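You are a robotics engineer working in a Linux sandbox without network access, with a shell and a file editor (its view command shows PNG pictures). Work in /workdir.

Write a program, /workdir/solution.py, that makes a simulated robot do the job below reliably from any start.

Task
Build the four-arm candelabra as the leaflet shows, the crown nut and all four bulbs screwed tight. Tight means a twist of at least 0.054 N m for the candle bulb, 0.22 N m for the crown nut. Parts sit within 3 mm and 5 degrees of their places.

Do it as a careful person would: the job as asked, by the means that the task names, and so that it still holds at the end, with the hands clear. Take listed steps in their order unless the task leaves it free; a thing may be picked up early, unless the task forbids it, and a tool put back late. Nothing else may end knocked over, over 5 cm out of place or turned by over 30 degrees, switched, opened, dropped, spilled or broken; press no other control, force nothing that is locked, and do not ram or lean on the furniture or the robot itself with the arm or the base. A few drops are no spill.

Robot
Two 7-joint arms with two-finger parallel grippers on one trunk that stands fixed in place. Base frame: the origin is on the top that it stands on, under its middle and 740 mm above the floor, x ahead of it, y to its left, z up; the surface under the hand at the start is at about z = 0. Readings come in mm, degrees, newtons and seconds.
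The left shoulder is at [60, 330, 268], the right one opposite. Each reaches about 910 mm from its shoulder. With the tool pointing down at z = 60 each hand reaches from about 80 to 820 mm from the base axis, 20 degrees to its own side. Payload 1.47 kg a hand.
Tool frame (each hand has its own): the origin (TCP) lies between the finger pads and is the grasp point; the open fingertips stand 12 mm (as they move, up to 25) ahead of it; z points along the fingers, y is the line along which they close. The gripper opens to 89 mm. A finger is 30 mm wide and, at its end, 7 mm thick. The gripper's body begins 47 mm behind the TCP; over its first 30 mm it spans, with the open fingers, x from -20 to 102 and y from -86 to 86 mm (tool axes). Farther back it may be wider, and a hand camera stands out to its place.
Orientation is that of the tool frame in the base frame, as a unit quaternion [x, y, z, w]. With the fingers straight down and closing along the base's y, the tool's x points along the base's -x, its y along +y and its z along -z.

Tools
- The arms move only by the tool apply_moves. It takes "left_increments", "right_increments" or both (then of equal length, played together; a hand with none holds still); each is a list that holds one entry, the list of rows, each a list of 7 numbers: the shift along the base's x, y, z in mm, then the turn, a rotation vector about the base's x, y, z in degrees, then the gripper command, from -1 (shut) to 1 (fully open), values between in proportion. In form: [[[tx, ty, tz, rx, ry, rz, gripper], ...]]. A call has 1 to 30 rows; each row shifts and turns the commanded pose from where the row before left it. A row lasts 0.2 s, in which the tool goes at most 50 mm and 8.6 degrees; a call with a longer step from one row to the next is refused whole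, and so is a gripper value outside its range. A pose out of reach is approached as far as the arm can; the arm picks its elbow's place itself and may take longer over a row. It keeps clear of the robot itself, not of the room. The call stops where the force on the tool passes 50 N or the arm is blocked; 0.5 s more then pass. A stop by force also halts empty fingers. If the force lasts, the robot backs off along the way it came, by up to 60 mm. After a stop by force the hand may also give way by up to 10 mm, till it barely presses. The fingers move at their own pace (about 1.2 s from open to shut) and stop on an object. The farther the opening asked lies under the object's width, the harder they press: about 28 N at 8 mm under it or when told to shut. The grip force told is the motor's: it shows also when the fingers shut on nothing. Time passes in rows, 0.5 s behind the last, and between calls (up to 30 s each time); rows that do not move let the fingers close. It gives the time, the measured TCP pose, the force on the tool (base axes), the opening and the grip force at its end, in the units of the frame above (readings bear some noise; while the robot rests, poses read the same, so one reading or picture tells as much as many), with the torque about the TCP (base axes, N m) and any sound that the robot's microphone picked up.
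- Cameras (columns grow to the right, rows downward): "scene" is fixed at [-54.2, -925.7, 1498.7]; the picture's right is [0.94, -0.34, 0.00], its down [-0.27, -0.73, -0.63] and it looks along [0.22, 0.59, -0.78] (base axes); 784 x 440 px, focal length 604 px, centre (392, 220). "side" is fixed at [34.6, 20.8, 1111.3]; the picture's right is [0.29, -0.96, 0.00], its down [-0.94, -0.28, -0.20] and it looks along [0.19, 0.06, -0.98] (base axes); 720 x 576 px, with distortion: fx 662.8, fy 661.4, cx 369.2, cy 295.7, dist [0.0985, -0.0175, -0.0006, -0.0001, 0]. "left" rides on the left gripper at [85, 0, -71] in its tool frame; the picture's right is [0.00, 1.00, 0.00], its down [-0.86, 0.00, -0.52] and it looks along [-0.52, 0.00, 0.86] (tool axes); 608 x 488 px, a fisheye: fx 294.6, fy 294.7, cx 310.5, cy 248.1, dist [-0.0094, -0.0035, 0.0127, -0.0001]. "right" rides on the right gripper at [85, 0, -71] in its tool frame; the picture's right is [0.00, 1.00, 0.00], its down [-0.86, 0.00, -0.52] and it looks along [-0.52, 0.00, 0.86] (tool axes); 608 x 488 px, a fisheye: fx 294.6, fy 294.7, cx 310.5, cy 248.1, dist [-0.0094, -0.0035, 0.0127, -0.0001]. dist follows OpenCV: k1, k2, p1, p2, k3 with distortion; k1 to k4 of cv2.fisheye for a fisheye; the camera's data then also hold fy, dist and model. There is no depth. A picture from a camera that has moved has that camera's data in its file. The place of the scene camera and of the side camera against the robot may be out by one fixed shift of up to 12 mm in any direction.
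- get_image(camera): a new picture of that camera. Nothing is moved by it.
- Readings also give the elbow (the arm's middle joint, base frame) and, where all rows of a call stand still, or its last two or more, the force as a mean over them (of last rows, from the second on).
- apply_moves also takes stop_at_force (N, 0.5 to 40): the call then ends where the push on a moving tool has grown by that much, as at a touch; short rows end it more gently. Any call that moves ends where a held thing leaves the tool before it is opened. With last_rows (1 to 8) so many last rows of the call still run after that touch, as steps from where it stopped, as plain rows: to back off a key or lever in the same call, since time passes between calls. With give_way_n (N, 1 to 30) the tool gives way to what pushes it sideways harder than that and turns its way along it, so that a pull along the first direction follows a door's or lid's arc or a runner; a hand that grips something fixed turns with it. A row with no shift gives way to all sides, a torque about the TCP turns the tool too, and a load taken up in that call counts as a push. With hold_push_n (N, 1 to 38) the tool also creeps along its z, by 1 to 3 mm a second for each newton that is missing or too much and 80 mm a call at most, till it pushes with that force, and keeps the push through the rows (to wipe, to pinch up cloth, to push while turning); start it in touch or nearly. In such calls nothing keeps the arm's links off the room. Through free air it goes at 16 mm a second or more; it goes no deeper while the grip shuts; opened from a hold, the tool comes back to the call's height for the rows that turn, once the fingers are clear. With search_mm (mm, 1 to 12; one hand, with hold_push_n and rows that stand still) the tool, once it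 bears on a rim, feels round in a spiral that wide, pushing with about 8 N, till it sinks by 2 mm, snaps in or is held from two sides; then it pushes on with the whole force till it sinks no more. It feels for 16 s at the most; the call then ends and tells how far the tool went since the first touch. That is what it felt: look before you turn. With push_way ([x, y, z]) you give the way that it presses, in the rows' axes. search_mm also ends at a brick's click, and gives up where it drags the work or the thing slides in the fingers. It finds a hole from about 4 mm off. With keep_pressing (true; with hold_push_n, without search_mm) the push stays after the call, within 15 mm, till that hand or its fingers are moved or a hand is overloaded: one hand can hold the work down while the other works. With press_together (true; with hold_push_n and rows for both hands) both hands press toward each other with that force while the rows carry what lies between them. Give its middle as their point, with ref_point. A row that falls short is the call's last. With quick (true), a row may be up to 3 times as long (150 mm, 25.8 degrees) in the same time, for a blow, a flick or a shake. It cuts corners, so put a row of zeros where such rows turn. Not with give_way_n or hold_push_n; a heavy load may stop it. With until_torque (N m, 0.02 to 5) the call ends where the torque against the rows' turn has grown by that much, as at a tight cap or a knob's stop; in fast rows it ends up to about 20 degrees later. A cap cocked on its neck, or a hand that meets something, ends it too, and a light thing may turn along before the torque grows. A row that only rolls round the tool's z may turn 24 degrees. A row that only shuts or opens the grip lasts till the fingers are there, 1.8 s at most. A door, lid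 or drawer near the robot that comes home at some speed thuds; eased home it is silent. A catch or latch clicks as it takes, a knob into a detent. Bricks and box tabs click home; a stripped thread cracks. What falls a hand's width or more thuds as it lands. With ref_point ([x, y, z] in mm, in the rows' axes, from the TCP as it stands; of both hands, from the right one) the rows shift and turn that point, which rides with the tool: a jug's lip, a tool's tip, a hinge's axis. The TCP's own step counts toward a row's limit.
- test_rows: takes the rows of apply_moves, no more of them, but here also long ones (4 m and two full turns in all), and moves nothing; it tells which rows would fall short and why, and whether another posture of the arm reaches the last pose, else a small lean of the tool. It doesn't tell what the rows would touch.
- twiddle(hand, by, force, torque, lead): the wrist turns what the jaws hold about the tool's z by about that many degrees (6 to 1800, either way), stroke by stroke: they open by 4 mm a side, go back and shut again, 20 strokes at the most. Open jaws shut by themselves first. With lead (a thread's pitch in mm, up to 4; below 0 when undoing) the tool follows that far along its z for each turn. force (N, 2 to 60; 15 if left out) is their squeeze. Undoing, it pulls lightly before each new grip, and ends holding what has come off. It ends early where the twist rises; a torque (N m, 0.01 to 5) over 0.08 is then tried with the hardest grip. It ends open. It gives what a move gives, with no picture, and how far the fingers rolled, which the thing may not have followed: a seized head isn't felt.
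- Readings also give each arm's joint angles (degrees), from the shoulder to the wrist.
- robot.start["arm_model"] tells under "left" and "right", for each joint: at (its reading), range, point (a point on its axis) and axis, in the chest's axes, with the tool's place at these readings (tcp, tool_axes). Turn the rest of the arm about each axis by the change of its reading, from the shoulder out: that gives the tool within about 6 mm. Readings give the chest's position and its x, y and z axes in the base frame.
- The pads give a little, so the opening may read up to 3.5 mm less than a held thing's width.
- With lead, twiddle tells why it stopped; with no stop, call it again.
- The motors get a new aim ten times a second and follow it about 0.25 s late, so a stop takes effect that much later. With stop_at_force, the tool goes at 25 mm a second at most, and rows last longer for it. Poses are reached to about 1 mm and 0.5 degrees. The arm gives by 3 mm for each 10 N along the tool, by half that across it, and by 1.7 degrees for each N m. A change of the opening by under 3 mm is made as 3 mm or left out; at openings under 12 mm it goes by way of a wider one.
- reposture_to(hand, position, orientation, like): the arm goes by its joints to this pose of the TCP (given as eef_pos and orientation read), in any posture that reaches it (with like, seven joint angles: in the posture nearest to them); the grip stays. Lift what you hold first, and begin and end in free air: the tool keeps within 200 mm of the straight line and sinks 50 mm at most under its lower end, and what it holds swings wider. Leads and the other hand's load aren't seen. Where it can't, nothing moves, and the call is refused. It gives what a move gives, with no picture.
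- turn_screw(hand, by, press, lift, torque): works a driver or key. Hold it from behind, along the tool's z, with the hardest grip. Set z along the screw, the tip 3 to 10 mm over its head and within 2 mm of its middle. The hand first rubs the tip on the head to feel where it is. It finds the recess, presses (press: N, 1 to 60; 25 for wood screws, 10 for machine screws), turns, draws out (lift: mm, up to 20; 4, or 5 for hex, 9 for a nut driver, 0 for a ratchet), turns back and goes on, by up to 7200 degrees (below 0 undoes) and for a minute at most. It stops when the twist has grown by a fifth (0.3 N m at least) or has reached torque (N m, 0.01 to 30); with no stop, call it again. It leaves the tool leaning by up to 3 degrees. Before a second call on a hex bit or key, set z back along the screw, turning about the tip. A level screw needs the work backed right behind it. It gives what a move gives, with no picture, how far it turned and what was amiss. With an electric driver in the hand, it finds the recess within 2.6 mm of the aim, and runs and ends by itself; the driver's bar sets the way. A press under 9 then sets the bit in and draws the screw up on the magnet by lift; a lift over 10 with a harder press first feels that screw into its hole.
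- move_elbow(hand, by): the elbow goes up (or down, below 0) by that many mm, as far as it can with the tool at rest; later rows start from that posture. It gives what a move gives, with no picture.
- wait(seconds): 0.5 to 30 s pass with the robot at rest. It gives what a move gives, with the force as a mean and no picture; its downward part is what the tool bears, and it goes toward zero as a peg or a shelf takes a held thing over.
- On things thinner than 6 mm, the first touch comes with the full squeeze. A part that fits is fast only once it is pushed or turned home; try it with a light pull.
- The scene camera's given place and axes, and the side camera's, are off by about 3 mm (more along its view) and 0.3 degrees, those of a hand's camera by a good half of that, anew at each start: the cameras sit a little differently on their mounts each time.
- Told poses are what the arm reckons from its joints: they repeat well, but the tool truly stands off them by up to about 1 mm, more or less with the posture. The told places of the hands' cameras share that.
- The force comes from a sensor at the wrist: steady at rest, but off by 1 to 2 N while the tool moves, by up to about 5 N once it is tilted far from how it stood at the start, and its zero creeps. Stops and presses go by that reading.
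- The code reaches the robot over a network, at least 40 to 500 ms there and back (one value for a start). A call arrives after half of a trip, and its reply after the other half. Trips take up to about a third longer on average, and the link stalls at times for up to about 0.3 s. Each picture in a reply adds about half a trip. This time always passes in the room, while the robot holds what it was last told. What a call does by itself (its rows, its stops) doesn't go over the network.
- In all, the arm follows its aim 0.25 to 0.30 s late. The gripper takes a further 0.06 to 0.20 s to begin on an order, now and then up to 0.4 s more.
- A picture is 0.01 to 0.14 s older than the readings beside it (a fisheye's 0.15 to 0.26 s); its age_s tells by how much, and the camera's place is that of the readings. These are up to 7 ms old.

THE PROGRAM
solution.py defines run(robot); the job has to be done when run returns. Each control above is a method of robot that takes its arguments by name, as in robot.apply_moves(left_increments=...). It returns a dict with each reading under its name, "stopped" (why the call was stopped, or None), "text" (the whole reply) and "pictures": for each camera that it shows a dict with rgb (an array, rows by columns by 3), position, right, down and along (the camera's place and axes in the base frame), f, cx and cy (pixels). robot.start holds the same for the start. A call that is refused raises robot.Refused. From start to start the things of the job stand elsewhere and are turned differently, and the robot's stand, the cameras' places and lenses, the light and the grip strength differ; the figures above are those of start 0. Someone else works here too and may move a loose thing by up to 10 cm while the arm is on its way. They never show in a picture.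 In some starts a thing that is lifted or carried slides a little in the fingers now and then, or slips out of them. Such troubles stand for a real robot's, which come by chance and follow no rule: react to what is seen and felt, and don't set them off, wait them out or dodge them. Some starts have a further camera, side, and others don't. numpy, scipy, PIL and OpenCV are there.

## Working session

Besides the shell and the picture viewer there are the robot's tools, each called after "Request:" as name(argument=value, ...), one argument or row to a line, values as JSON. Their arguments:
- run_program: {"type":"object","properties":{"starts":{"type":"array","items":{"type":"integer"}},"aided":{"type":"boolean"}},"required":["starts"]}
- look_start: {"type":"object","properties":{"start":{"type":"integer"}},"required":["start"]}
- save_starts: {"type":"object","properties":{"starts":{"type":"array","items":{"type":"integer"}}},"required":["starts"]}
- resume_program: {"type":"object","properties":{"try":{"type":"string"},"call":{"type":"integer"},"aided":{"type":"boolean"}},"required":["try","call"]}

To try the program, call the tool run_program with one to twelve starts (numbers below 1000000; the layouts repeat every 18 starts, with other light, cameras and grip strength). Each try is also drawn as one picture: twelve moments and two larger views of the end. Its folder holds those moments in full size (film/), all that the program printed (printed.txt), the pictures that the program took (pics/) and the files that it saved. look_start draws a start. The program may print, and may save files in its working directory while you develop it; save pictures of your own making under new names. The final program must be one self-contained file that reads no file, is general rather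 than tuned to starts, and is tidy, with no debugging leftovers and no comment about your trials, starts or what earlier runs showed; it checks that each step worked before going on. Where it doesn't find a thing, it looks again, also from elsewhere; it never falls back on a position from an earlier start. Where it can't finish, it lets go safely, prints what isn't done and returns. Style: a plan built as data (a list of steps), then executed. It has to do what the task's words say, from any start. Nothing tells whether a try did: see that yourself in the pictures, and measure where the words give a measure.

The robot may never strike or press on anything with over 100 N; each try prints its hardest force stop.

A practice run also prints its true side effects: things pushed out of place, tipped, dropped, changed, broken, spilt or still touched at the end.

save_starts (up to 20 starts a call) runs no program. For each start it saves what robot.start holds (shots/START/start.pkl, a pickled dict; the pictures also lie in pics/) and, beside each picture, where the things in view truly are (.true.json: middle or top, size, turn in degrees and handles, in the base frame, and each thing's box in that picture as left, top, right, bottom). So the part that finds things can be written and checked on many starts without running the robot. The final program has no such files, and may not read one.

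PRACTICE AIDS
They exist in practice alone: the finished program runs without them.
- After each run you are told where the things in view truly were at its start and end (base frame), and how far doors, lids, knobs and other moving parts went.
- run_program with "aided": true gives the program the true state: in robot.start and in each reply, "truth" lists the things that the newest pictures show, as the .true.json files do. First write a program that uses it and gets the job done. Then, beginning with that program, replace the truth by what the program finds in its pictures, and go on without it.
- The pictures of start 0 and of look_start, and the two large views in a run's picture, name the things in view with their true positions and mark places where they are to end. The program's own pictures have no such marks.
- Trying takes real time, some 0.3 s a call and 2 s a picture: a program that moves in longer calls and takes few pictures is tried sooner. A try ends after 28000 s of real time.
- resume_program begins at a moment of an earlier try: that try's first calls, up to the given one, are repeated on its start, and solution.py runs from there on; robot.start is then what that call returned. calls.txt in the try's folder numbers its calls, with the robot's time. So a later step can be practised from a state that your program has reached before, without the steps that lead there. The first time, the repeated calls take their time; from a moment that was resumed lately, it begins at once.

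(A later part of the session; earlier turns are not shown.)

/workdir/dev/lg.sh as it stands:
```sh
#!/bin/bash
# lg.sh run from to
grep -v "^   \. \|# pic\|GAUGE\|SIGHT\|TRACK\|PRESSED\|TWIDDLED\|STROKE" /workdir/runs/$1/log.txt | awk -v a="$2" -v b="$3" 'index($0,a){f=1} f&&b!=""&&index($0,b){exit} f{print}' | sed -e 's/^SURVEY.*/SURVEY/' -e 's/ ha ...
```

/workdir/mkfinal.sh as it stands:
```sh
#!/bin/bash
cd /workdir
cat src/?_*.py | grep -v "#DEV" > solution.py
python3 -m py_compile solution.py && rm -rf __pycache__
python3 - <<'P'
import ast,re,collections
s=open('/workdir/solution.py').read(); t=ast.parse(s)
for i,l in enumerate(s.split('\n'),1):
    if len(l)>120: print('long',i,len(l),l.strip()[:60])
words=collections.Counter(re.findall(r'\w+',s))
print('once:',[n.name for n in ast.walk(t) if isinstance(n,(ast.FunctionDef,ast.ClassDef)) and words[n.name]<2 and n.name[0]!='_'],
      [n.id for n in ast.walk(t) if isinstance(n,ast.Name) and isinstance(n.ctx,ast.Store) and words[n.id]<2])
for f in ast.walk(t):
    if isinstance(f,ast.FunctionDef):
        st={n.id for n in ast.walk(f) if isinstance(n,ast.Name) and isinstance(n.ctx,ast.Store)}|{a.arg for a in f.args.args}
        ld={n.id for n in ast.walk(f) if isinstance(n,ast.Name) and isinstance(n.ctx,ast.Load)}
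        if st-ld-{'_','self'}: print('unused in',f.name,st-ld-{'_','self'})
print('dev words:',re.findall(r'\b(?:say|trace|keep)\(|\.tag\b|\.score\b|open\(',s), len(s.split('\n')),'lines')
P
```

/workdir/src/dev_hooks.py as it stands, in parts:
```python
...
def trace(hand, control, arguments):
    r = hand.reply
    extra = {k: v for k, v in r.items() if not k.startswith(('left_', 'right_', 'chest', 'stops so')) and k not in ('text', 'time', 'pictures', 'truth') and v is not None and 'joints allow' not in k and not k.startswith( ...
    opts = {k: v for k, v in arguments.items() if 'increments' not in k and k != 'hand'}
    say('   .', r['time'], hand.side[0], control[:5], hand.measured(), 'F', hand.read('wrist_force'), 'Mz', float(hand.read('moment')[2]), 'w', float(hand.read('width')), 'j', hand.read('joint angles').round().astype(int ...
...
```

Request:
run_program(
  starts=[9000,9006,9009,9010,9011,9012,9014,9016],
)

```text
start 9000: the program ran to its end; ended at 4204 s after 2661 calls; force stops 0; side effects: none; picture: runs/037_start9000/film.png
truly, at the start (base frame, mm): candelabra stand middle [327.0, 80.0, 55.0], turned -72.0 degrees; candelabra arm middle [408.0, 494.0, 54.0], turned 169.0 degrees; enamel drip cup middle [209.0, 514.0, 7.0], turned -101.0 degrees; candle sleeve middle [470.0, 32.0, 19.0], turned -80.0 degrees; candelabra arm middle [396.0, 435.0, 54.0], turned 169.0 degrees; enamel drip cup middle [153.0, 408.0, 7.0], turned -115.0 degrees; candle sleeve middle [340.0, -88.0, 19.0], turned -114.0 degrees; candelabra arm middle [385.0, 377.0, 54.0], turned 169.0 degrees; enamel drip cup middle [140.0, 229.0, 7.0], turned -115.0 degrees; candle sleeve middle [331.0, -194.0, 19.0], turned -91.0 degrees; candelabra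 arm middle [373.0, 318.0, 54.0], turned 169.0 degrees; enamel drip cup middle [315.0, 218.0, 7.0], turned -85.0 degrees; candle sleeve middle [239.0, -206.0, 19.0], turned -80.0 degrees; candle bulb middle [448.0, -119.0, 51.0], turned 79.0 degrees; candle bulb middle [437.0, -178.0, 51.0], turned 79.0 degrees; candle bulb middle [426.0, -237.0, 51.0], turned 79.0 degrees
truly, at the end (base frame, mm): candelabra stand middle [327.0, 79.0, 55.0], turned -73.0 degrees; candelabra arm middle [347.0, 13.0, 104.0], turned -73.0 degrees; enamel drip cup middle [223.0, 47.0, 111.0], turned -70.0 degrees; candle sleeve middle [431.0, 110.0, 127.0], turned -126.0 degrees; candelabra arm middle [393.0, 98.0, 104.0], turned 16.0 degrees; enamel drip cup middle [359.0, -25.0, 111.0], turned 111.0 degrees; candle sleeve middle [297.0, 184.0, 127.0], turned -17.0 degrees; candelabra arm middle [261.0, 59.0, 104.0], turned -163.0 degrees; enamel drip cup middle [297.0, 183.0, 111.0], turned -130.0 degrees; candle sleeve middle [222.0, 48.0, 127.0], turned 89.0 degrees; candelabra arm middle [308.0, 145.0, 104.0], turned 105.0 degrees; enamel drip cup middle [431.0, 110.0, 111.0], turned 51.0 degrees; candle sleeve middle [358.0, -25.0, 127.0], turned -98.0 degrees; candle bulb middle [359.0, -25.0, 173.0], turned -45.0 degrees; candle bulb middle [222.0, 47.0, 172.0], turned -84.0 degrees; candle bulb middle [432.0, 110.0, 172.0], turned -67.0 degrees
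{'set in arm 3': 1, 'set on the crown nut': 6, 'set on drip cup 2': 5, 'set on sleeve 2': 7, 'set in bulb 3': 2, 'set in bulb 1': 5}
set in arm 3: the arm slipped out of the fingers
set on the crown nut: the crown nut slipped out of the fingers
screw the crown nut tight: the fingers did not close on the part
screw the crown nut tight: the crown nut had to be laid down for a better hold
set on drip cup 2: the drip cup slipped out of the fingers
set on drip cup 4: no drip cup is in reach
set on drip cup 4: no drip cup is in reach
set on drip cup 4: no drip cup is in reach
set on drip cup 4: no drip cup is in reach
set on sleeve 2: the sleeve slipped out of the fingers
set on sleeve 4: the sleeve had to be laid down for a better hold
set on sleeve 4: the sleeve did not go in
set in bulb 1: the bulb slipped out of the fingers
set in bulb 3: the bulb slipped out of the fingers
set in bulb 4: the bulb had to be laid down for a better hold
The candelabra is built.

start 9006: the program ran to its end; ended at 4988 s after 2663 calls; force stops 0; side effects: none; picture: runs/037_start9006/film.png
truly, at the start (base frame, mm): candelabra stand middle [357.0, 87.0, 55.0], turned -67.0 degrees; candelabra arm middle [404.0, 420.0, 54.0], turned 169.0 degrees; enamel drip cup middle [146.0, 408.0, 7.0], turned -108.0 degrees; candle sleeve middle [376.0, -59.0, 19.0], turned -77.0 degrees; candelabra arm middle [393.0, 362.0, 54.0], turned 169.0 degrees; enamel drip cup middle [251.0, 457.0, 7.0], turned -111.0 degrees; candle sleeve middle [307.0, -84.0, 19.0], turned -119.0 degrees; candelabra arm middle [381.0, 303.0, 54.0], turned 169.0 degrees; enamel drip cup middle [242.0, 377.0, 7.0], turned -91.0 degrees; candle sleeve middle [394.0, -125.0, 19.0], turned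 -105.0 degrees; candelabra arm middle [370.0, 244.0, 54.0], turned 169.0 degrees; enamel drip cup middle [239.0, 233.0, 7.0], turned -110.0 degrees; candle sleeve middle [364.0, -278.0, 19.0], turned -102.0 degrees; candle bulb middle [459.0, -141.0, 51.0], turned 94.0 degrees; candle bulb middle [463.0, -200.0, 51.0], turned 94.0 degrees; candle bulb middle [467.0, -260.0, 51.0], turned 94.0 degrees
truly, at the end (base frame, mm): candelabra stand middle [357.0, 87.0, 55.0], turned -67.0 degrees; candelabra arm middle [421.0, 113.0, 104.0], turned 22.0 degrees; enamel drip cup middle [397.0, -16.0, 111.0], turned 48.0 degrees; candle sleeve middle [315.0, 187.0, 127.0], turned 128.0 degrees; candelabra arm middle [294.0, 62.0, 104.0], turned -160.0 degrees; enamel drip cup middle [315.0, 187.0, 111.0], turned -85.0 degrees; candle sleeve middle [458.0, 128.0, 127.0], turned -21.0 degrees; candelabra arm middle [382.0, 23.0, 104.0], turned -70.0 degrees; enamel drip cup middle [256.0, 47.0, 111.0], turned -116.0 degrees; candle sleeve middle [397.0, -15.0, 127.0], turned 66.0 degrees; candelabra arm middle [331.0, 150.0, 104.0], turned 113.0 degrees; enamel drip cup middle [458.0, 128.0, 111.0], turned -13.0 degrees; candle sleeve middle [256.0, 48.0, 127.0], turned -54.0 degrees; candle bulb middle [315.0, 187.0, 173.0], turned 63.0 degrees; candle bulb middle [256.0, 48.0, 172.0], turned -172.0 degrees; candle bulb middle [458.0, 128.0, 173.0], turned 52.0 degrees
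{'set in arm 2': 3, 'set on drip cup 2': 1, 'set on sleeve 4': 1, 'set in bulb 1': 5, 'set in bulb 2': 3}
set in arm 2: the arm slipped out of the fingers
set in arm 4: the arm had to be laid down for a better hold
set on drip cup 2: the fingers did not close on the part
set on sleeve 4: the sleeve slipped out of the fingers
set on sleeve 4: the sleeve had to be laid down for a better hold
set in bulb 1: the bulb slipped out of the fingers
set in bulb 2: the bulb slipped out of the fingers
screw bulb 2 tight: the bulb did not stay on its seat
set in bulb 3: the bulb had to be laid down for a better hold
set in bulb 3: the bulb had to be laid down for a better hold
set in bulb 3: the bulb had to be laid down for a better hold
set in bulb 4: the bulb had to be laid down for a better hold
set in bulb 4: the bulb had to be laid down for a better hold
The candelabra is built.

start 9009: the program ran to its end; ended at 3609 s after 2312 calls; force stops 0; side effects: none; picture: runs/037_start9009/film.png
truly, at the start (base frame, mm): candelabra stand middle [322.0, 23.0, 55.0], turned -49.0 degrees; candelabra arm middle [339.0, 391.0, 54.0], turned -173.0 degrees; enamel drip cup middle [76.0, 451.0, 7.0], turned -113.0 degrees; candle sleeve middle [268.0, -126.0, 19.0], turned -73.0 degrees; candelabra arm middle [346.0, 332.0, 54.0], turned -173.0 degrees; enamel drip cup middle [222.0, 419.0, 7.0], turned -74.0 degrees; candle sleeve middle [214.0, -168.0, 19.0], turned -96.0 degrees; candelabra arm middle [353.0, 272.0, 54.0], turned -173.0 degrees; enamel drip cup middle [96.0, 227.0, 7.0], turned -120.0 degrees; candle sleeve middle [253.0, -288.0, 19.0], turned -84.0 degrees; candelabra arm middle [360.0, 213.0, 54.0], turned -173.0 degrees; enamel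 drip cup middle [184.0, 210.0, 7.0], turned -99.0 degrees; candle sleeve middle [240.0, -366.0, 19.0], turned -95.0 degrees; candle bulb middle [354.0, -146.0, 51.0], turned 92.0 degrees; candle bulb middle [356.0, -206.0, 51.0], turned 92.0 degrees; candle bulb middle [359.0, -266.0, 51.0], turned 92.0 degrees
truly, at the end (base frame, mm): candelabra stand middle [321.0, 23.0, 55.0], turned -49.0 degrees; candelabra arm middle [277.0, 75.0, 104.0], turned 130.0 degrees; enamel drip cup middle [238.0, -48.0, 111.0], turned -109.0 degrees; candle sleeve middle [403.0, 96.0, 127.0], turned -77.0 degrees; candelabra arm middle [367.0, -28.0, 104.0], turned -48.0 degrees; enamel drip cup middle [251.0, 106.0, 111.0], turned -54.0 degrees; candle sleeve middle [239.0, -48.0, 127.0], turned -17.0 degrees; candelabra arm middle [373.0, 69.0, 104.0], turned 41.0 degrees; enamel drip cup middle [394.0, -59.0, 111.0], turned 27.0 degrees; candle sleeve middle [251.0, 106.0, 127.0], turned 166.0 degrees; candelabra arm middle [269.0, -22.0, 104.0], turned -140.0 degrees; enamel drip cup middle [403.0, 96.0, 111.0], turned 153.0 degrees; candle sleeve middle [394.0, -58.0, 127.0], turned 121.0 degrees; candle bulb middle [403.0, 96.0, 173.0], turned -118.0 degrees; candle bulb middle [394.0, -58.0, 173.0], turned -92.0 degrees; candle bulb middle [238.0, -48.0, 172.0], turned 12.0 degrees
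{'set in arm 4': 6, 'set on drip cup 3': 2, 'set on sleeve 2': 6, 'set in bulb 4': 1, 'set in bulb 1': 7}
set in arm 4: the arm slipped out of the fingers
set in arm 4: the arm had to be laid down for a better hold
set in arm 4: the arm has moved between the fingers
set in arm 4: the arm has moved between the fingers
set in arm 4: the arm has moved between the fingers
set on drip cup 2: the drip cup slipped out of the fingers
set on drip cup 3: the drip cup slipped out of the fingers
set on sleeve 2: the sleeve slipped out of the fingers
set in bulb 1: the bulb slipped out of the fingers
set in bulb 4: the bulb slipped out of the fingers
set in bulb 4: the bulb had to be laid down for a better hold
set in bulb 4: the bulb had to be laid down for a better hold
The candelabra is built.

start 9010: the program ran to its end; ended at 3868 s after 2854 calls; force stops 0; side effects: none; picture: runs/037_start9010/film.png
truly, at the start (base frame, mm): candelabra stand middle [376.0, 67.0, 55.0], turned -43.0 degrees; candelabra arm middle [372.0, 528.0, 54.0], turned -179.0 degrees; enamel drip cup middle [122.0, 478.0, 7.0], turned -64.0 degrees; candle sleeve middle [312.0, -88.0, 19.0], turned -112.0 degrees; candelabra arm middle [373.0, 468.0, 54.0], turned -179.0 degrees; enamel drip cup middle [162.0, 339.0, 7.0], turned -79.0 degrees; candle sleeve middle [239.0, -96.0, 19.0], turned -64.0 degrees; candelabra arm middle [373.0, 408.0, 54.0], turned -179.0 degrees; enamel drip cup middle [248.0, 394.0, 7.0], turned -80.0 degrees; candle sleeve middle [307.0, -207.0, 19.0], turned -116.0 degrees; candelabra arm middle [374.0, 348.0, 54.0], turned -179.0 degrees; enamel drip cup middle [176.0, 210.0, 7.0], turned -105.0 degrees; candle sleeve middle [339.0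, -308.0, 19.0], turned -88.0 degrees; candle bulb middle [450.0, -103.0, 51.0], turned 82.0 degrees; candle bulb middle [441.0, -162.0, 51.0], turned 82.0 degrees; candle bulb middle [433.0, -222.0, 51.0], turned 82.0 degrees
truly, at the end (base frame, mm): candelabra stand middle [376.0, 67.0, 55.0], turned -43.0 degrees; candelabra arm middle [325.0, 113.0, 104.0], turned 137.0 degrees; enamel drip cup middle [340.0, 471.0, 17.0], turned 95.0 degrees; candle sleeve middle [302.0, -13.0, 127.0], turned 38.0 degrees; candelabra arm middle [426.0, 20.0, 104.0], turned -43.0 degrees; enamel drip cup middle [450.0, 146.0, 111.0], turned 147.0 degrees; candle sleeve middle [450.0, 147.0, 127.0], turned 135.0 degrees; candelabra arm middle [423.0, 117.0, 104.0], turned 47.0 degrees; enamel drip cup middle [302.0, -13.0, 111.0], turned 23.0 degrees; candle sleeve middle [456.0, -8.0, 127.0], turned -83.0 degrees; candelabra arm middle [329.0, 16.0, 104.0], turned -133.0 degrees; enamel drip cup middle [456.0, -8.0, 111.0], turned 151.0 degrees; candle sleeve middle [336.0, -304.0, 19.0], turned -82.0 degrees; candle bulb middle [302.0, -13.0, 172.0], turned -87.0 degrees; candle bulb middle [456.0, -8.0, 173.0], turned 146.0 degrees; candle bulb middle [176.0, -140.0, 17.0], turned -89.0 degrees
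{'set in arm 3': 7, 'set on drip cup 3': 5, 'set on sleeve 4': 2, 'set in bulb 4': 1}
set in arm 3: the arm slipped out of the fingers
set in arm 4: the arm had to be laid down for a better hold
set on drip cup 3: the drip cup slipped out of the fingers
set on drip cup 4: no drip cup is in reach
set on drip cup 4: no drip cup is in reach
set on drip cup 4: no drip cup is in reach
set on drip cup 4: no drip cup is in reach
set on drip cup 4: no drip cup is in reach
set on drip cup 4: no drip cup is in reach
set on sleeve 2: the place for the sleeve was not seen
set on sleeve 4: the sleeve slipped out of the fingers
set on sleeve 4: the place for the sleeve was not seen
set on sleeve 4: the place for the sleeve was not seen
set on sleeve 4: the place for the sleeve was not seen
set on sleeve 4: the place for the sleeve was not seen
set on sleeve 4: the place for the sleeve was not seen
set in bulb 4: the bulb slipped out of the fingers
set in bulb 4: the place for the bulb was not seen
set in bulb 4: the candelabra is not where it was
set in bulb 4: the fingers met something on their way in
set in bulb 4: the fingers met something on their way in
set in bulb 4: the place for the bulb was not seen
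The candelabra is built.

start 9011: the program ran to its end; ended at 5605 s after 4165 calls; force stops 0; side effects: none; picture: runs/037_start9011/film.png
truly, at the start (base frame, mm): candelabra stand middle [358.0, 116.0, 55.0], turned -23.0 degrees; candelabra arm middle [418.0, 529.0, 54.0], turned 170.0 degrees; enamel drip cup middle [126.0, 446.0, 7.0], turned -109.0 degrees; candle sleeve middle [233.0, -62.0, 19.0], turned -60.0 degrees; candelabra arm middle [407.0, 470.0, 54.0], turned 170.0 degrees; enamel drip cup middle [232.0, 441.0, 7.0], turned -106.0 degrees; candle sleeve middle [362.0, -88.0, 19.0], turned -117.0 degrees; candelabra arm middle [396.0, 411.0, 54.0], turned 170.0 degrees; enamel drip cup middle [152.0, 227.0, 7.0], turned -58.0 degrees; candle sleeve middle [311.0, -195.0, 19.0], turned -112.0 degrees; candelabra arm middle [385.0, 352.0, 54.0], turned 170.0 degrees; enamel drip cup middle [265.0, 297.0, 7.0], turned -66.0 degrees; candle sleeve middle [294.0, -251.0, 19.0], turned -69.0 degrees; candle bulb middle [452.0, -105.0, 51.0], turned 92.0 degrees; candle bulb middle [454.0, -165.0, 51.0], turned 92.0 degrees; candle bulb middle [456.0, -225.0, 51.0], turned 92.0 degrees
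truly, at the end (base frame, mm): candelabra stand middle [358.0, 116.0, 55.0], turned -23.0 degrees; candelabra arm middle [295.0, 144.0, 104.0], turned 156.0 degrees; enamel drip cup middle [258.0, 160.0, 111.0], turned 91.0 degrees; candle sleeve middle [458.0, 73.0, 127.0], turned 66.0 degrees; candelabra arm middle [332.0, 53.0, 104.0], turned -113.0 degrees; enamel drip cup middle [391.0, 496.0, 17.0], turned 8.0 degrees; candle sleeve middle [258.0, 161.0, 127.0], turned -7.0 degrees; candelabra arm middle [385.0, 179.0, 104.0], turned 66.0 degrees; enamel drip cup middle [401.0, 216.0, 111.0], turned -96.0 degrees; candle sleeve middle [401.0, 216.0, 127.0], turned -9.0 degrees; candelabra arm middle [421.0, 89.0, 104.0], turned -24.0 degrees; enamel drip cup middle [458.0, 73.0, 111.0], turned -134.0 degrees; candle sleeve middle [168.0, -28.0, 19.0], turned 105.0 degrees; candle bulb middle [402.0, 216.0, 172.0], turned -114.0 degrees; candle bulb middle [258.0, 161.0, 172.0], turned -68.0 degrees; candle bulb middle [459.0, -246.0, 51.0], turned 97.0 degrees
{'set in arm 1': 2, 'set on the crown nut': 3, 'set on drip cup 2': 3, 'set on sleeve 4': 2, 'set on sleeve 2': 6, 'set in bulb 1': 1}
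set in arm 1: the arm slipped out of the fingers
set in arm 4: the arm has moved between the fingers
set on the crown nut: the crown nut slipped out of the fingers
set on the crown nut: the crown nut had to be laid down for a better hold
set on drip cup 2: the drip cup slipped out of the fingers
set on drip cup 4: no drip cup is in reach
set on drip cup 4: no drip cup is in reach
set on drip cup 4: no drip cup is in reach
set on drip cup 4: no drip cup is in reach
set on drip cup 4: no drip cup is in reach
set on drip cup 4: no drip cup is in reach
set on sleeve 1: the place for the sleeve was not seen
set on sleeve 2: the sleeve slipped out of the fingers
set on sleeve 2: the place for the sleeve was not seen
set on sleeve 2: the place for the sleeve was not seen
set on sleeve 2: the place for the sleeve was not seen
set on sleeve 2: the place for the sleeve was not seen
set on sleeve 3: the place for the sleeve was not seen
set on sleeve 3: the place for the sleeve was not seen
set on sleeve 3: the place for the sleeve was not seen
set on sleeve 3: the fingers met something on their way in
set on sleeve 4: the sleeve slipped out of the fingers
set on sleeve 4: the sleeve had to be laid down for a better hold
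set on sleeve 4: the sleeve is not where it was
set on sleeve 4: the sleeve had to be laid down for a better hold
set on sleeve 4: the place for the sleeve was not seen
set on sleeve 4: the place for the sleeve was not seen
set in bulb 1: the bulb slipped out of the fingers
set in bulb 4: the place for the bulb was not seen
set in bulb 4: the place for the bulb was not seen
set in bulb 4: the place for the bulb was not seen
set in bulb 4: the place for the bulb was not seen
set in bulb 4: the place for the bulb was not seen
set in bulb 4: the place for the bulb was not seen
The candelabra is built.

start 9012: the program ran to its end; ended at 3434 s after 2391 calls; force stops 0; side effects: none; picture: runs/037_start9012/film.png
truly, at the start (base frame, mm): candelabra stand middle [307.0, -8.0, 55.0], turned -55.0 degrees; candelabra arm middle [366.0, 369.0, 54.0], turned -177.0 degrees; enamel drip cup middle [234.0, 456.0, 7.0], turned -65.0 degrees; candle sleeve middle [264.0, -188.0, 19.0], turned -99.0 degrees; candelabra arm middle [368.0, 309.0, 54.0], turned -178.0 degrees; enamel drip cup middle [197.0, 340.0, 7.0], turned -110.0 degrees; candle sleeve middle [301.0, -267.0, 19.0], turned -104.0 degrees; candelabra arm middle [371.0, 249.0, 54.0], turned -178.0 degrees; enamel drip cup middle [143.0, 203.0, 7.0], turned -57.0 degrees; candle sleeve middle [347.0, -322.0, 19.0], turned -74.0 degrees; candelabra arm middle [374.0, 189.0, 54.0], turned -178.0 degrees; enamel drip cup middle [226.0, 177.0, 7.0], turned -83.0 degrees; candle sleeve middle [292.0, -375.0, 19.0], turned -90.0 degrees; candle bulb middle [440.0, -175.0, 51.0], turned 90.0 degrees; candle bulb middle [440.0, -235.0, 51.0], turned 90.0 degrees; candle bulb middle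 [440.0, -295.0, 51.0], turned 90.0 degrees
truly, at the end (base frame, mm): candelabra stand middle [308.0, -8.0, 55.0], turned -55.0 degrees; candelabra arm middle [347.0, -64.0, 104.0], turned -55.0 degrees; enamel drip cup middle [396.0, 55.0, 111.0], turned -131.0 degrees; candle sleeve middle [245.0, 82.0, 127.0], turned 49.0 degrees; candelabra arm middle [251.0, -46.0, 104.0], turned -146.0 degrees; enamel drip cup middle [218.0, -69.0, 111.0], turned -131.0 degrees; candle sleeve middle [396.0, 55.0, 127.0], turned -67.0 degrees; candelabra arm middle [364.0, 32.0, 104.0], turned 35.0 degrees; enamel drip cup middle [245.0, 82.0, 111.0], turned -30.0 degrees; candle sleeve middle [371.0, -97.0, 127.0], turned 173.0 degrees; candelabra arm middle [268.0, 49.0, 104.0], turned 125.0 degrees; enamel drip cup middle [371.0, -97.0, 111.0], turned 28.0 degrees; candle sleeve middle [218.0, -69.0, 127.0], turned -10.0 degrees; candle bulb middle [245.0, 82.0, 173.0], turned -8.0 degrees; candle bulb middle [370.0, -97.0, 172.0], turned -12.0 degrees; candle bulb middle [397.0, 55.0, 173.0], turned -147.0 degrees
{'set in arm 4': 3, 'set on drip cup 2': 7, 'set on sleeve 3': 5, 'set on sleeve 1': 7, 'set in bulb 2': 1, 'set in bulb 4': 1}
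set in arm 4: the arm slipped out of the fingers
set in arm 4: the arm had to be laid down for a better hold
set on drip cup 1: the drip cup slipped out of the fingers
set on drip cup 2: the drip cup slipped out of the fingers
set on drip cup 4: the left hand was held up
set on sleeve 1: the sleeve slipped out of the fingers
set on sleeve 3: the sleeve slipped out of the fingers
set on sleeve 3: the sleeve had to be laid down for a better hold
set on sleeve 4: the sleeve had to be laid down for a better hold
set in bulb 2: the bulb slipped out of the fingers
set in bulb 4: the bulb slipped out of the fingers
The candelabra is built.

start 9014: the program ran to its end; ended at 3218 s after 1977 calls; force stops 0; side effects: none; picture: runs/037_start9014/film.png
truly, at the start (base frame, mm): candelabra stand middle [379.0, 181.0, 55.0], turned -115.0 degrees; candelabra arm middle [712.0, 446.0, 54.0], turned 132.0 degrees; enamel drip cup middle [502.0, 594.0, 7.0], turned -170.0 degrees; candle sleeve middle [242.0, 96.0, 19.0], turned -169.0 degrees; candelabra arm middle [667.0, 406.0, 54.0], turned 132.0 degrees; enamel drip cup middle [440.0, 478.0, 7.0], turned -139.0 degrees; candle sleeve middle [187.0, 11.0, 19.0], turned -135.0 degrees; candelabra arm middle [623.0, 366.0, 54.0], turned 132.0 degrees; enamel drip cup middle [376.0, 439.0, 7.0], turned -150.0 degrees; candle sleeve middle [103.0, 53.0, 19.0], turned -127.0 degrees; candelabra arm middle [578.0, 326.0, 54.0], turned 132.0 degrees; enamel drip cup middle [428.0, 336.0, 7.0], turned -153.0 degrees; candle sleeve middle [78.0, -83.0, 19.0], turned -125.0 degrees; candle bulb middle [311.0, 8.0, 51.0], turned 61.0 degrees; candle bulb middle [282.0, -44.0, 51.0], turned 61.0 degrees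; candle bulb middle [253.0, -97.0, 51.0], turned 61.0 degrees
truly, at the end (base frame, mm): candelabra stand middle [378.0, 181.0, 55.0], turned -115.0 degrees; candelabra arm middle [440.0, 151.0, 104.0], turned -26.0 degrees; enamel drip cup middle [280.0, 228.0, 111.0], turned 134.0 degrees; candle sleeve middle [424.0, 280.0, 127.0], turned -78.0 degrees; candelabra arm middle [407.0, 243.0, 104.0], turned 65.0 degrees; enamel drip cup middle [425.0, 279.0, 111.0], turned -124.0 degrees; candle sleeve middle [477.0, 134.0, 127.0], turned -146.0 degrees; candelabra arm middle [316.0, 210.0, 104.0], turned 155.0 degrees; enamel drip cup middle [477.0, 134.0, 111.0], turned 64.0 degrees; candle sleeve middle [331.0, 83.0, 127.0], turned 59.0 degrees; candelabra arm middle [349.0, 119.0, 104.0], turned -116.0 degrees; enamel drip cup middle [331.0, 82.0, 111.0], turned 116.0 degrees; candle sleeve middle [279.0, 227.0, 127.0], turned -26.0 degrees; candle bulb middle [331.0, 82.0, 172.0], turned -23.0 degrees; candle bulb middle [424.0, 280.0, 173.0], turned 110.0 degrees; candle bulb middle [476.0, 133.0, 172.0], turned 140.0 degrees
{'set in arm 4': 1, 'set on drip cup 1': 2, 'set on sleeve 4': 3, 'set in bulb 2': 3}
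set in arm 4: the arm slipped out of the fingers
set in arm 4: the arm had to be laid down for a better hold
set in arm 4: the arm slipped out of the fingers
set on drip cup 1: the drip cup slipped out of the fingers
set on drip cup 3: the drip cup slipped out of the fingers
set on sleeve 4: the sleeve slipped out of the fingers
set on sleeve 4: the sleeve is not where it was
set in bulb 2: the bulb slipped out of the fingers
set in bulb 4: the bulb had to be laid down for a better hold
set in bulb 4: the bulb had to be laid down for a better hold
set in bulb 4: the bulb had to be laid down for a better hold
set in bulb 4: the bulb had to be laid down for a better hold
The candelabra is built.

start 9016: the program ran to its end; ended at 3786 s after 2246 calls; force stops 0; side effects: none; picture: runs/037_start9016/film.png
truly, at the start (base frame, mm): candelabra stand middle [290.0, 8.0, 55.0], turned -23.0 degrees; candelabra arm middle [323.0, 452.0, 54.0], turned -170.0 degrees; enamel drip cup middle [116.0, 450.0, 7.0], turned -70.0 degrees; candle sleeve middle [225.0, -174.0, 19.0], turned -85.0 degrees; candelabra arm middle [333.0, 393.0, 54.0], turned -170.0 degrees; enamel drip cup middle [200.0, 380.0, 7.0], turned -89.0 degrees; candle sleeve middle [274.0, -143.0, 19.0], turned -61.0 degrees; candelabra arm middle [343.0, 334.0, 54.0], turned -170.0 degrees; enamel drip cup middle [119.0, 179.0, 7.0], turned -70.0 degrees; candle sleeve middle [225.0, -279.0, 19.0], turned -72.0 degrees; candelabra arm middle [354.0, 275.0, 54.0], turned -170.0 degrees; enamel drip cup middle [197.0, 260.0, 7.0], turned -100.0 degrees; candle sleeve middle [223.0, -230.0, 19.0], turned -87.0 degrees; candle bulb middle [370.0, -185.0, 51.0], turned 85.0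 degrees; candle bulb middle [364.0, -245.0, 51.0], turned 85.0 degrees; candle bulb middle [359.0, -305.0, 51.0], turned 85.0 degrees
truly, at the end (base frame, mm): candelabra stand middle [290.0, 7.0, 55.0], turned -23.0 degrees; candelabra arm middle [353.0, -20.0, 104.0], turned -24.0 degrees; enamel drip cup middle [248.0, -93.0, 111.0], turned 32.0 degrees; candle sleeve middle [247.0, -93.0, 127.0], turned -33.0 degrees; candelabra arm middle [263.0, -56.0, 104.0], turned -113.0 degrees; enamel drip cup middle [190.0, 53.0, 111.0], turned 126.0 degrees; candle sleeve middle [389.0, -36.0, 127.0], turned 50.0 degrees; candelabra arm middle [317.0, 71.0, 104.0], turned 67.0 degrees; enamel drip cup middle [390.0, -36.0, 111.0], turned 55.0 degrees; candle sleeve middle [191.0, 53.0, 127.0], turned 38.0 degrees; candelabra arm middle [227.0, 36.0, 104.0], turned 155.0 degrees; enamel drip cup middle [333.0, 108.0, 111.0], turned 180.0 degrees; candle sleeve middle [332.0, 108.0, 127.0], turned 55.0 degrees; candle bulb middle [242.0, -99.0, 17.0], turned -179.0 degrees; candle bulb middle [191.0, 53.0, 172.0], turned 180.0 degrees; candle bulb middle [390.0, -36.0, 172.0], turned -105.0 degrees
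{'set in arm 3': 4, 'set on the crown nut': 4, 'set on drip cup 2': 6, 'set on sleeve 4': 2, 'set in bulb 1': 3}
set in arm 3: the arm slipped out of the fingers
set in arm 4: the arm had to be laid down for a better hold
set on the crown nut: the crown nut slipped out of the fingers
set on drip cup 2: the drip cup slipped out of the fingers
set on sleeve 4: the sleeve slipped out of the fingers
set on sleeve 4: the sleeve had to be laid down for a better hold
set in bulb 1: the bulb slipped out of the fingers
set in bulb 4: the right hand was held up
set in bulb 4: the right hand was held up
set in bulb 4: the right hand was held up
set in bulb 4: the fingers did not close on the part
set in bulb 4: no bulb is in reach
set in bulb 4: no bulb is in reach
The candelabra is built.
```

```bash
cd /workdir; ./mkfinal.sh; grep -l CRASH runs/037_*/log.txt; for r in 9006 9000 9016; do echo == $r; grep "STEP screw bulb\|FIRMED\|TWIDDLED\|STROKE\|STAYED bulb 0.[5-9]\|STEP set in bulb" runs/037_start$r/log.txt | awk '/STEP set in bulb/{f=1} f' | sed -e 's/the twist at the wrist rose to the torque asked for/T/; s/stopped in //; s/(.*hand.*//; s/^ *//' | awk '/STEP set in bulb/{printf "\n"} {printf "%s | ", $0}' | grep FIRMED | cut -c1-330; done
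```

```text
once: ['run'] []
dev words: [] 1752 lines
== 9006
STEP set in bulb 1 1 | STROKE [-0.1  0.4  5.9] | STEP screw bulb 1 tight 0 | TWIDDLED 0.92 T 772.0 | TWIDDLED 0.92 T 1.0 | FIRMED 7.2 0.09 row 17  | STAYED bulb 0.82 0.76 [ 0.1 -2.8  0.4] | 
STEP set in bulb 2 1 | STROKE [-0.3 -0.8  6. ] | STEP screw bulb 2 tight 0 | TWIDDLED 4.11 T 789.0 | TWIDDLED 4.51 T 2.0 | FIRMED 1.86 0.1 row 7  | STAYED bulb 0.88 0.81 [-0.5 -1.9 -3. ] | STEP screw bulb 2 tight 1 | TWIDDLED 0.99 T 1.0 | FIRMED 4.89 0.1 row 12  | STAYED bulb 0.78 0.75 [-0.3 -0.9  0.1] | 
STEP set in bulb 3 3 | STAYED bulb 0.61 0.96 [-0.  -0.9 -0.9] | STEP screw bulb 3 tight 0 | TWIDDLED 3.75 T 773.0 | TWIDDLED 3.75 T 2.0 | FIRMED -7.44 0.05 row 18  | STAYED bulb 0.88 0.55 [1.2 0.4 0.5] | 
STEP set in bulb 4 2 | STAYED bulb 0.93 0.89 [0.1 3.2 0.7] | STEP screw bulb 4 tight 0 | TWIDDLED 3.26 T 740.0 | TWIDDLED 3.36 T 1.0 | FIRMED -4.88 0.04 row 13  | STAYED bulb 0.83 0.64 [0.2 0.  0.3] | 
== 9000
STEP set in bulb 1 1 | STAYED bulb 0.6 0.95 [ 0.2 -1.6 -0.6] | STEP screw bulb 1 tight 0 | TWIDDLED 3.58 T 772.0 | TWIDDLED 3.58 T 1.0 | FIRMED -7.94 0.03 row 19  | STAYED bulb 0.9 0.62 [0.1 0.  0.5] | 
STEP set in bulb 2 0 | STROKE [ 0.8 -0.7  6.2] | STEP screw bulb 2 tight 0 | TWIDDLED 0.96 T 729.0 | TWIDDLED 1.06 T 1.0 | FIRMED -3.46 0.0 row 9  | STAYED bulb 0.87 0.84 [ 0.3 -0.3  0.1] | 
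STEP set in bulb 3 1 | STROKE [1.  0.6 6.3] | STEP screw bulb 3 tight 0 | TWIDDLED 3.42 None 418.0 | TWIDDLED 1.62 T 366.0 | TWIDDLED 1.72 T 1.0 | FIRMED 5.5 0.03 row 13  | STAYED bulb 0.91 0.74 [ 0.8 -1.5  0.3] | 
STEP set in bulb 4 1 | STAYED bulb 0.89 0.9 [ 0.6 -2.2  0.6] | STEP screw bulb 4 tight 0 | TWIDDLED 4.65 T 738.0 | TWIDDLED 4.65 T 1.0 | FIRMED -6.3 -0.02 row 15  | STAYED bulb 0.87 0.66 [ 1.7 -0.1 -0.2] | 
== 9016
STEP set in bulb 1 1 | STROKE [-1.  -0.8  6.9] | STEP screw bulb 1 tight 0 | TWIDDLED 1.88 T 773.0 | TWIDDLED 1.98 T 1.0 | FIRMED 7.32 0.01 row 17  | STAYED bulb 0.82 0.76 [ 1.  -0.5  0.8] | 
STEP set in bulb 2 0 | STROKE [-0.5 -0.3  6.2] | STEP screw bulb 2 tight 0 | TWIDDLED 2.73 T 794.0 | TWIDDLED 2.73 T 1.0 | FIRMED 1.63 0.01 row 5  | STAYED bulb 0.9 0.8 [-0.1 -3.9 -0.1] | 
STEP set in bulb 3 0 | STROKE [0.7 0.5 6.7] | STEP screw bulb 3 tight 0 | TWIDDLED 3.75 T 773.0 | TWIDDLED 3.75 T 2.0 | FIRMED 4.39 0.0 row 11  | STAYED bulb 0.87 0.8 [ 0.6 -1.1  0.7] | 
```

```bash
cd /workdir; for r in 9006; do grep "SIGHT\|TRACK\|STEP\|STAYED arm 0.[5-9]\|CALIB" runs/037_start$r/log.txt | sed 's/^ *//' | awk '/STEP/{printf "\n%s |", $0; next} {printf " %s |", $0}' | cut -c1-230 | head -36; done
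```

```text
STEP find the stand and the parts 0 | CALIBRATED right 5 0.76 [ 0.6  0.1  3.9 -0.2  0.   0.1] [357.4  86.7  -0.9] 23.18 | CALIBRATED left 5 0.78 [ 0.7 -0.3 -1.2  0.  -0.1  0.1] [357.7  87.   -0.6] 23.19 |
STEP see that the stand has room 0 |
STEP set in arm 1 0 | TRACK 0.69 [-0.1 -0.5  0. ] -0.04 | SIGHT 0.54 [-0.2 -0.1  0. ] | SIGHT 0.7 [-0.3  0.1  0. ] | STAYED arm 0.62 0.71 [ 1.1  0.5 -0.8] |
STEP set in arm 2 0 | TRACK 0.79 [-0.1  0.8  0. ] 0.06 |
STEP set in arm 2 1 | TRACK 0.79 [ 0.5 -0.2  0. ] 0.29 | SIGHT 0.72 [-0.1  0.1  0. ] | SIGHT 0.74 [-0.2 -0.2  0. ] | STAYED arm 0.66 0.7 [ 1.  -0.2 -0.4] |
STEP set in arm 3 0 | TRACK 0.79 [-0.3 -0.1  0. ] -0.17 | SIGHT 0.68 [-0.2  0.1  0. ] | SIGHT 0.76 [-0.1  0.1  0. ] | STAYED arm 0.69 0.66 [ 1.  -0.4 -1.3] |
STEP set in arm 4 0 | TRACK 0.75 [-0.6 -0.2  0. ] -0.14 |
STEP set in arm 4 1 | TRACK 0.71 [0.6 0.5 0. ] -0.03 | SIGHT 0.8 [0.  0.2 0. ] | SIGHT 0.74 [0.1 0.1 0. ] | STAYED arm 0.64 0.74 [ 1.5 -0.4 -1.1] |
STEP set on the crown nut 0 | TRACK 0.74 [-0.5 -0.5  0. ] 0.09 | SIGHT 0.73 [-0.  0.  0.] | SIGHT 0.73 [0.1 0.1 0. ] |
STEP screw the crown nut tight 0 |
STEP set on drip cup 1 0 | TRACK 0.79 [-0.1  0.1  0. ] 0.04 | SIGHT 0.64 [0.5 0.1 0. ] | SIGHT 0.62 [0.4 0.3 0. ] |
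STEP set on drip cup 2 0 | TRACK 0.75 [0.3 0.3 0. ] -0.07 |
STEP set on drip cup 2 1 | TRACK 0.76 [ 0.5 -1.1  0. ] 0.2 | SIGHT 0.6 [-0.3  0.7  0. ] | SIGHT 0.58 [-0.3  0.7  0. ] |
STEP set on drip cup 3 0 | TRACK 0.69 [0.3 0.5 0. ] -0.15 | SIGHT 0.51 [-0.6 -0.2  0. ] | SIGHT 0.58 [-0.9 -0.2  0. ] |
STEP set on drip cup 4 0 | TRACK 0.72 [-0.7  0.5  0. ] 0.03 | SIGHT 0.53 [ 0.1 -0.5  0. ] | SIGHT 0.64 [ 0.3 -0.5  0. ] |
STEP set on sleeve 1 0 | TRACK 0.82 [-0.2 -0.2  0. ] -0.03 | SIGHT 0.81 [0.4 0.1 0. ] | SIGHT 0.84 [0.5 0.1 0. ] |
STEP set on sleeve 2 0 | TRACK 0.76 [ 0.3 -0.3  0. ] -0.06 | SIGHT 0.81 [-0.   0.1  0. ] | SIGHT 0.86 [-0.1  0.   0. ] |
STEP set on sleeve 3 0 | TRACK 0.83 [0.1 0.7 0. ] -0.05 | SIGHT 0.78 [ 0.3 -1.3  0. ] | SIGHT 0.83 [ 0.2 -1.2  0. ] |
STEP set on sleeve 4 0 | TRACK 0.8 [-0.5 -0.9  0. ] 0.03 |
STEP set on sleeve 4 1 | TRACK 0.82 [0.2 0.3 0. ] -0.05 |
STEP set on sleeve 4 2 | TRACK 0.86 [-0.2  0.7  0. ] 0.78 | SIGHT 0.83 [ 0. -0.  0.] | SIGHT 0.8 [-0.1 -0.1  0. ] |
STEP set in bulb 1 0 | TRACK 0.8 [-0.1 -0.9  0. ] -0.75 |
STEP set in bulb 1 1 | TRACK 0.85 [-0.1  0.1  0. ] -0.06 | SIGHT 0.89 [-0.1 -0.7  0. ] | SIGHT 0.91 [-0.  -0.7  0. ] |
STEP screw bulb 1 tight 0 |
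STEP set in bulb 2 0 | TRACK 0.71 [0.  0.4 0. ] -0.05 |
STEP set in bulb 2 1 | TRACK 0.69 [ 0.3 -0.8  0. ] 0.02 | SIGHT 0.87 [ 0.1 -0.2  0. ] | SIGHT 0.89 [ 0.1 -0.2  0. ] |
STEP screw bulb 2 tight 0 | TRACK 0.7 [-0.5  0.8  0. ] -0.63 |
STEP screw bulb 2 tight 1 | TRACK 0.63 [0.3 0.2 0. ] -0.77 | SIGHT 0.9 [0.3 0.2 0. ] |
STEP set in bulb 3 0 | TRACK 0.72 [-0.2  0.1  0. ] 0.47 |
STEP set in bulb 3 1 | TRACK 0.71 [-0.2 -0.2  0. ] -0.14 |
STEP set in bulb 3 2 | TRACK 0.71 [-0.2  0.1  0. ] 0.17 |
STEP set in bulb 3 3 | TRACK 0.86 [0.5 0.2 0. ] 0.57 | SIGHT 0.9 [-0.  0.  0.] | SIGHT 0.89 [0.2 0.  0. ] |
STEP screw bulb 3 tight 0 | TRACK 0.65 [-0.3 -0.7  0. ] -0.55 | SIGHT 0.89 [0.2 1.2 0. ] |
STEP set in bulb 4 0 | TRACK 0.76 [0.3 0.  0. ] -0.49 |
STEP set in bulb 4 1 | TRACK 0.77 [ 0.1 -0.   0. ] 0.01 |
```

```bash
cd /workdir; f(){ awk -v a="$2" 'index($0,a){f=1} f&&/STAYED bulb/{print; exit} f' runs/$1/log.txt | grep -v "# pic\|GAUGE\|repos" | sed -e 's/ j \[[^]]*\]//; s/the twist at the wrist rose to the torque asked for/T/; s/{.stopped.: .stopped in//' | cut -c1-175 | tail -$3; }; f 037_start9016 "STEP set in bulb 2 0" 23; grep "SET bulb" runs/037_start9016/log.txt | head -3;  echo; f 037_start9006 "STEP set in bulb 1 1" 23; grep "SET bulb" runs/037_start9006/log.txt | head -2
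```

```text
   . 2717.0 r apply [188.5  49.1 224.5  22.    0.8   0.5] F [ 0.8 -0.6 -0.4] Mz -0.02 w 34.9  
   SIGHT 0.88 [-0.2  0.3  0. ]
   . 2720.5 r apply [188.7  49.8 206.5  22.    1.2   0.2] F [ 1.  -0.8 -0.4] Mz -0.01 w 34.9  
   . 2723.7 r apply [188.9  49.5 195.9  21.9   1.    0.3] F [ 1.2 -1.3  1. ] Mz -0.02 w 34.9 {'stop_at_force': 2.5}  row 12 (right hand): the force on the tool changed by as m
   TOUCH [0.1 0.3 9.1]
   . 2726.0 r apply [188.8  50.  195.5  22.    0.7   0.2] F [ 0.9 -0.7  2.4] Mz -0.02 w 34.9 {'give_way_n': 1.5, 'hold_push_n': 4, 'push_way': [0, 0, -1]} 
   PRESSED [0.2 0.6 8.7]
   . 2730.7 r apply [ 188.9   49.7  193.  -259.1    0.5    0.7] F [ 1.1 -2.2  4. ] Mz -0.02 w 34.9 {'hold_push_n': 3.5, 'give_way_n': 1.5, 'until_torque': 0.12} 
   STROKE [-0.5 -0.3  6.2]
STEP screw bulb 2 tight 0
   . 2804.5 r twidd [ 190.1   51.7  188.3 -106.1   -0.3   -0.6] F [ 0.9 -0.6 -0.2] Mz -0.02 w 51.2 {'by': 1080, 'lead': 2.8, 'torque': 0.07} {'stopped': 'T', 'fingers rolled':
   TWIDDLED 2.73 T 794.0
   . 2817.4 r twidd [ 190.3   51.9  188.3 -110.9   -0.5   -0.8] F [ 1.1 -0.6 -0.2] Mz -0.03 w 51.2 {'by': 1080, 'lead': 2.8, 'torque': 0.07} {'stopped': 'T', 'fingers rolled':
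   TWIDDLED 2.73 T 1.0
   . 2819.0 r apply [ 190.3   51.9  188.3 -110.9   -0.5   -0.8] F [ 1.1 -0.7 -0.1] Mz -0.03 w 55.2  
   . 2820.2 r apply [ 190.2   51.9  188.2 -109.    -0.5   -0.7] F [ 0.5 -0.8 -0.3] Mz -0.03 w 55.2  
   . 2821.9 r apply [ 190.3   51.9  188.3 -109.    -0.5   -0.7] F [ 0.7 -1.3  0.1] Mz -0.01 w 34.9  
   . 2824.1 r apply [ 190.3   51.9  188.3 -110.5   -0.6   -0.8] F [ 0.7 -0.8 -0.2] Mz 0.01 w 34.9 {'until_torque': 0.12}  row 5 (right hand): the torque grew by the amount ask
   FIRMED 1.63 0.01 stopped in row 5 (right hand): the torque grew by the amount asked; the commanded pose is now the measured one
   . 2825.7 r apply [ 190.3   51.9  188.2 -110.4   -0.6   -0.8] F [ 0.5 -0.4 -0.4] Mz -0.03 w 55.2  
   . 2827.2 r apply [ 190.6   52.6  208.6 -110.5   -0.6   -0.7] F [ 0.9 -1.  -0.3] Mz -0.02 w 55.2  
   . 2828.8 r apply [ 191.1   52.3  248.5 -110.5   -0.6   -0.8] F [ 0.9 -0.8 -0.2] Mz -0.03 w 55.2  
   STAYED bulb 0.9 0.8 [-0.1 -3.9 -0.1]
SET bulb 3 [246.6 -93.2 186.5   7.    0.7   0.3]
SET bulb 3 [247.3 -92.  186.6   7.1  -0.3   0.7]
SET bulb 2 [189.   49.8 186.8  22.1   0.3   0.7]

   TRACK 0.85 [-0.1  0.1  0. ] -0.06
   SIGHT 0.89 [-0.1 -0.7  0. ]
   . 2666.1 r apply [398.7 -14.4 226.3  -6.5  -1.    0.1] F [ 0.7  0.1 -0.2] Mz 0.04 w 34.8  
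   SIGHT 0.91 [-0.  -0.7  0. ]
   . 2669.9 r apply [399.  -14.1 207.6  -6.5  -1.    0.1] F [0.  0.1 0.5] Mz 0.05 w 34.8  
   . 2673.1 r apply [398.6 -14.  196.1  -6.5  -1.    0.1] F [-0.2  0.9 -1.5] Mz 0.05 w 34.8 {'stop_at_force': 2.5}  row 11 (right hand): the force on the tool changed by as mu
   TOUCH [-0.5 -0.6  8.4]
   . 2677.9 r apply [ 398.6  -14.9  193.6 -287.    -0.8   -0.4] F [ 0.4 -0.7  3.4] Mz 0.06 w 34.8 {'hold_push_n': 3.5, 'give_way_n': 1.5, 'until_torque': 0.12} 
   STROKE [-0.1  0.4  5.9]
STEP screw bulb 1 tight 0
   . 2750.0 r twidd [ 397.1  -15.   187.6 -121.8    0.8    0.6] F [0.4 0.1 0.3] Mz 0.04 w 51.1 {'by': 1080, 'lead': 2.8, 'torque': 0.07} {'stopped': 'T', 'fingers rolled': 772
   TWIDDLED 0.92 T 772.0
   . 2763.0 r twidd [ 397.1  -14.9  187.6 -123.7    1.     0.6] F [0.2 0.2 0.1] Mz 0.05 w 51.1 {'by': 1080, 'lead': 2.8, 'torque': 0.07} {'stopped': 'T', 'fingers rolled': 1.0
   TWIDDLED 0.92 T 1.0
   . 2764.7 r apply [ 397.1  -14.9  187.6 -123.7    1.     0.6] F [0.1 0.1 0. ] Mz 0.05 w 55.3  
   . 2766.2 r apply [ 397.2  -14.9  187.6 -136.8    1.     0.6] F [0.4 0.1 0.3] Mz 0.04 w 55.3  
   . 2768.0 r apply [ 397.2  -14.9  187.6 -136.8    1.     0.6] F [0.  0.  0.5] Mz 0.05 w 34.8  
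   . 2773.8 r apply [ 396.6  -15.   187.6 -144.1    1.     0.5] F [-0.2  0.   0.4] Mz 0.09 w 34.8 {'until_torque': 0.12}  row 17 (right hand): the torque grew by the amount as
   FIRMED 7.2 0.09 stopped in row 17 (right hand): the torque grew by the amount asked; the commanded pose is now the measured one
   . 2775.5 r apply [ 396.6  -15.   187.6 -144.     1.1    0.5] F [0.6 0.  0.4] Mz 0.05 w 55.3  
   . 2777.1 r apply [ 396.3  -15.   208.3 -144.1    1.     0.6] F [-0.2 -0.3  0.1] Mz 0.05 w 55.3  
   . 2778.9 r apply [ 395.5  -14.7  247.6 -144.1    1.1    0.5] F [0.5 0.  0.2] Mz 0.05 w 55.3  
   STAYED bulb 0.82 0.76 [ 0.1 -2.8  0.4]
SET bulb 3 [401.3 -12.2 187.1  -6.1  -0.7  -0.4]
SET bulb 3 [399.3 -13.6 187.7  -6.5  -0.8  -0. ]
```

```bash
cd /workdir; cat dev/st.py | cut -c1-200; for r in 9010 9011 9000; do dev/lg.sh 037_start$r "FAILED set on drip cup" "STEP set on sleeve" 150 | grep "LOCATE\|TRACES\|TAKE\|unreach" | tail -5; ls runs/037_start$r/cell_* | sed 's/.*cell_//; s/.pkl//' | sort -n | tr '\n' ' '; echo; awk '/# pic/{p=$3} /no drip cup is in reach/{print p}' runs/037_start$r/log.txt | tr '\n' ' '; echo; done
```

```text
from p2 import *
ALL={s.name:s for s in (ARM,NUT,CUP,SLEEVE,BULB,ARM_RACK,BULB_RACK,LEAFLET)}
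def load(run,which=-1):
    s=int(run.split('start')[1])
    try: st=pickle.load(open(f'/workdir/shots/{s}/start.pkl','rb'))
    except FileNotFoundError: st=pickle.load(open(f'/workdir/shots/{s%18}/start.pkl','rb'))
    c=Cell(st); hands=[Hand(FakeRobot(st),x) for x in('left','right')]
    f=sorted(glob.glob(f'/workdir/runs/{run}/cell_*.pkl'),key=lambda f:int(f.split('_')[-1][:-4]))[which]
    d=pickle.load(open(f,'rb'))
    for n,R,p in d['things']:
        t=Thing(ALL[n],Frame(R,p))
        if t.shape in HANDLING: c.loose.append(t)
        else: c.furniture[t.shape]=t
    c.stand=Frame(*d['stand']); c.fitted={(ALL[n],p):v for (n,p),v in d['fitted'].items()}
    for h in hands: h.parked=True
    return c,hands
def topmap(c,size=520,box_=(-50,850,-500,600)):
    s=size/(box_[3]-box_[2]); im=np.full((int((box_[1]-box_[0])*s),size,3),255,np.uint8)
    def px(P): return np.c_[(box_[3]-P[:,1])*s,(box_[1]-P[:,0])*s].astype(int)
    cols={GOLD:(0,170,220),WOOD:(120,160,200),TEAL:(160,160,0),CREAM:(0,180,0),WHITE:(200,120,120),DARK:(0,0,0)}
    for q in px(ROBOT): cv2.circle(im,tuple(q.tolist()),0,(120,120,120))
    T=c.table(np.array([[c.near,c.ends[0],0],[c.far,c.ends[0],0],[c.far,c.ends[1],0],[c.near,c.ends[1],0]]))
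    cv2.polylines(im,[px(T).astype(np.int32)],True,(0,0,200),1)
    for t in c.things():
        for q,k in zip(px(t.skin),t.shape.colours): cv2.circle(im,tuple(q.tolist()),0,cols[k])
    return im
CASES=[('030_start14',ARM),('030_start1',BULB),('030_start2',SLEEVE),('030_start3',ARM),('030_start4',ARM),('030_start5',NUT)]
if __name__=='__main__':
  ims=[]
  for run,shape in CASES:
    c,hands=load(run); P=Planner(c); ims.append(topmap(c))
    for t in c.loose:
        if t.shape is shape:
            print(run,t.shape.name,t.middle,'axis',t.frame.axis,'x',t.frame.R[:,0],'low',t.skin[:,2].min().round(1),'stand',c.stand.p)
            ob=c.obstacles(t); n=0
            for held,tool in holds(t):
                for h in hands:
                    pose=h.pose_for(tool); e=P.effort(h,pose,backed(pose,HOVER))
                    f=gripper_skin(held.grip.width+SPARE); low=shifted(pose,7*UP)
                    r=c.clearance(ob,f,[low,*between([low,backed(low,HOVER)],18,12)],18)
                    if n<14 and (e<np.inf): n+=1; print('   ',h.side,held.grip.width,pose,'effort',round(e,1),'room',round(r,1),'wrist',round(ob.query(h.wrist(pose))[0]))
            print('   holds',len(list(holds(t))),'grasps',len(list(P.grasps(hands,[t],holds))))
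  show(ims,3)
TAKE drip cup left [161.9 339.2   7. ] [162.9 339.2  30.1 180.3   0.  -25. ] 
22 28 34 50 56 69 75 81 87 93 108 114 126 138 148 160 172 178 192 198 211 234 254 260 266 272 286 309 321 335 
113 125 137 147 159 171 
TAKE drip cup left [151.5 226.8   7. ] [151.8 226.4  28.8 120.   -0.  -15. ] 
TAKE drip cup left [125.  444.5   7. ] [125.6 445.5  30.1 239.8  -0.  -25. ] 
22 47 53 59 65 80 95 110 116 122 137 143 149 161 173 185 197 209 222 237 261 282 312 326 332 347 362 376 391 402 416 422 428 434 464 
148 160 172 184 196 208 
TAKE drip cup left [137.9 229.2   7. ] [138.6 228.5  30.1 134.5   0.  -25. ] 
TAKE drip cup left [150.8 407.2   7. ] [151.6 408.   30.1 224.7  -0.  -25. ] 
   TRACES drip cup [151   0]
   LOCATE drip cup 0.88 [306.7 385.6  12.9] 25.4 0.17
TAKE drip cup left [306.7 385.6  12.7] [301.7 386.7  35.9 167.6  -0.    0.4] 
22 28 34 48 54 60 86 101 107 113 128 134 140 150 162 174 186 192 198 211 217 223 238 252 267 275 281 294 300 315 
139 149 161 173 
```

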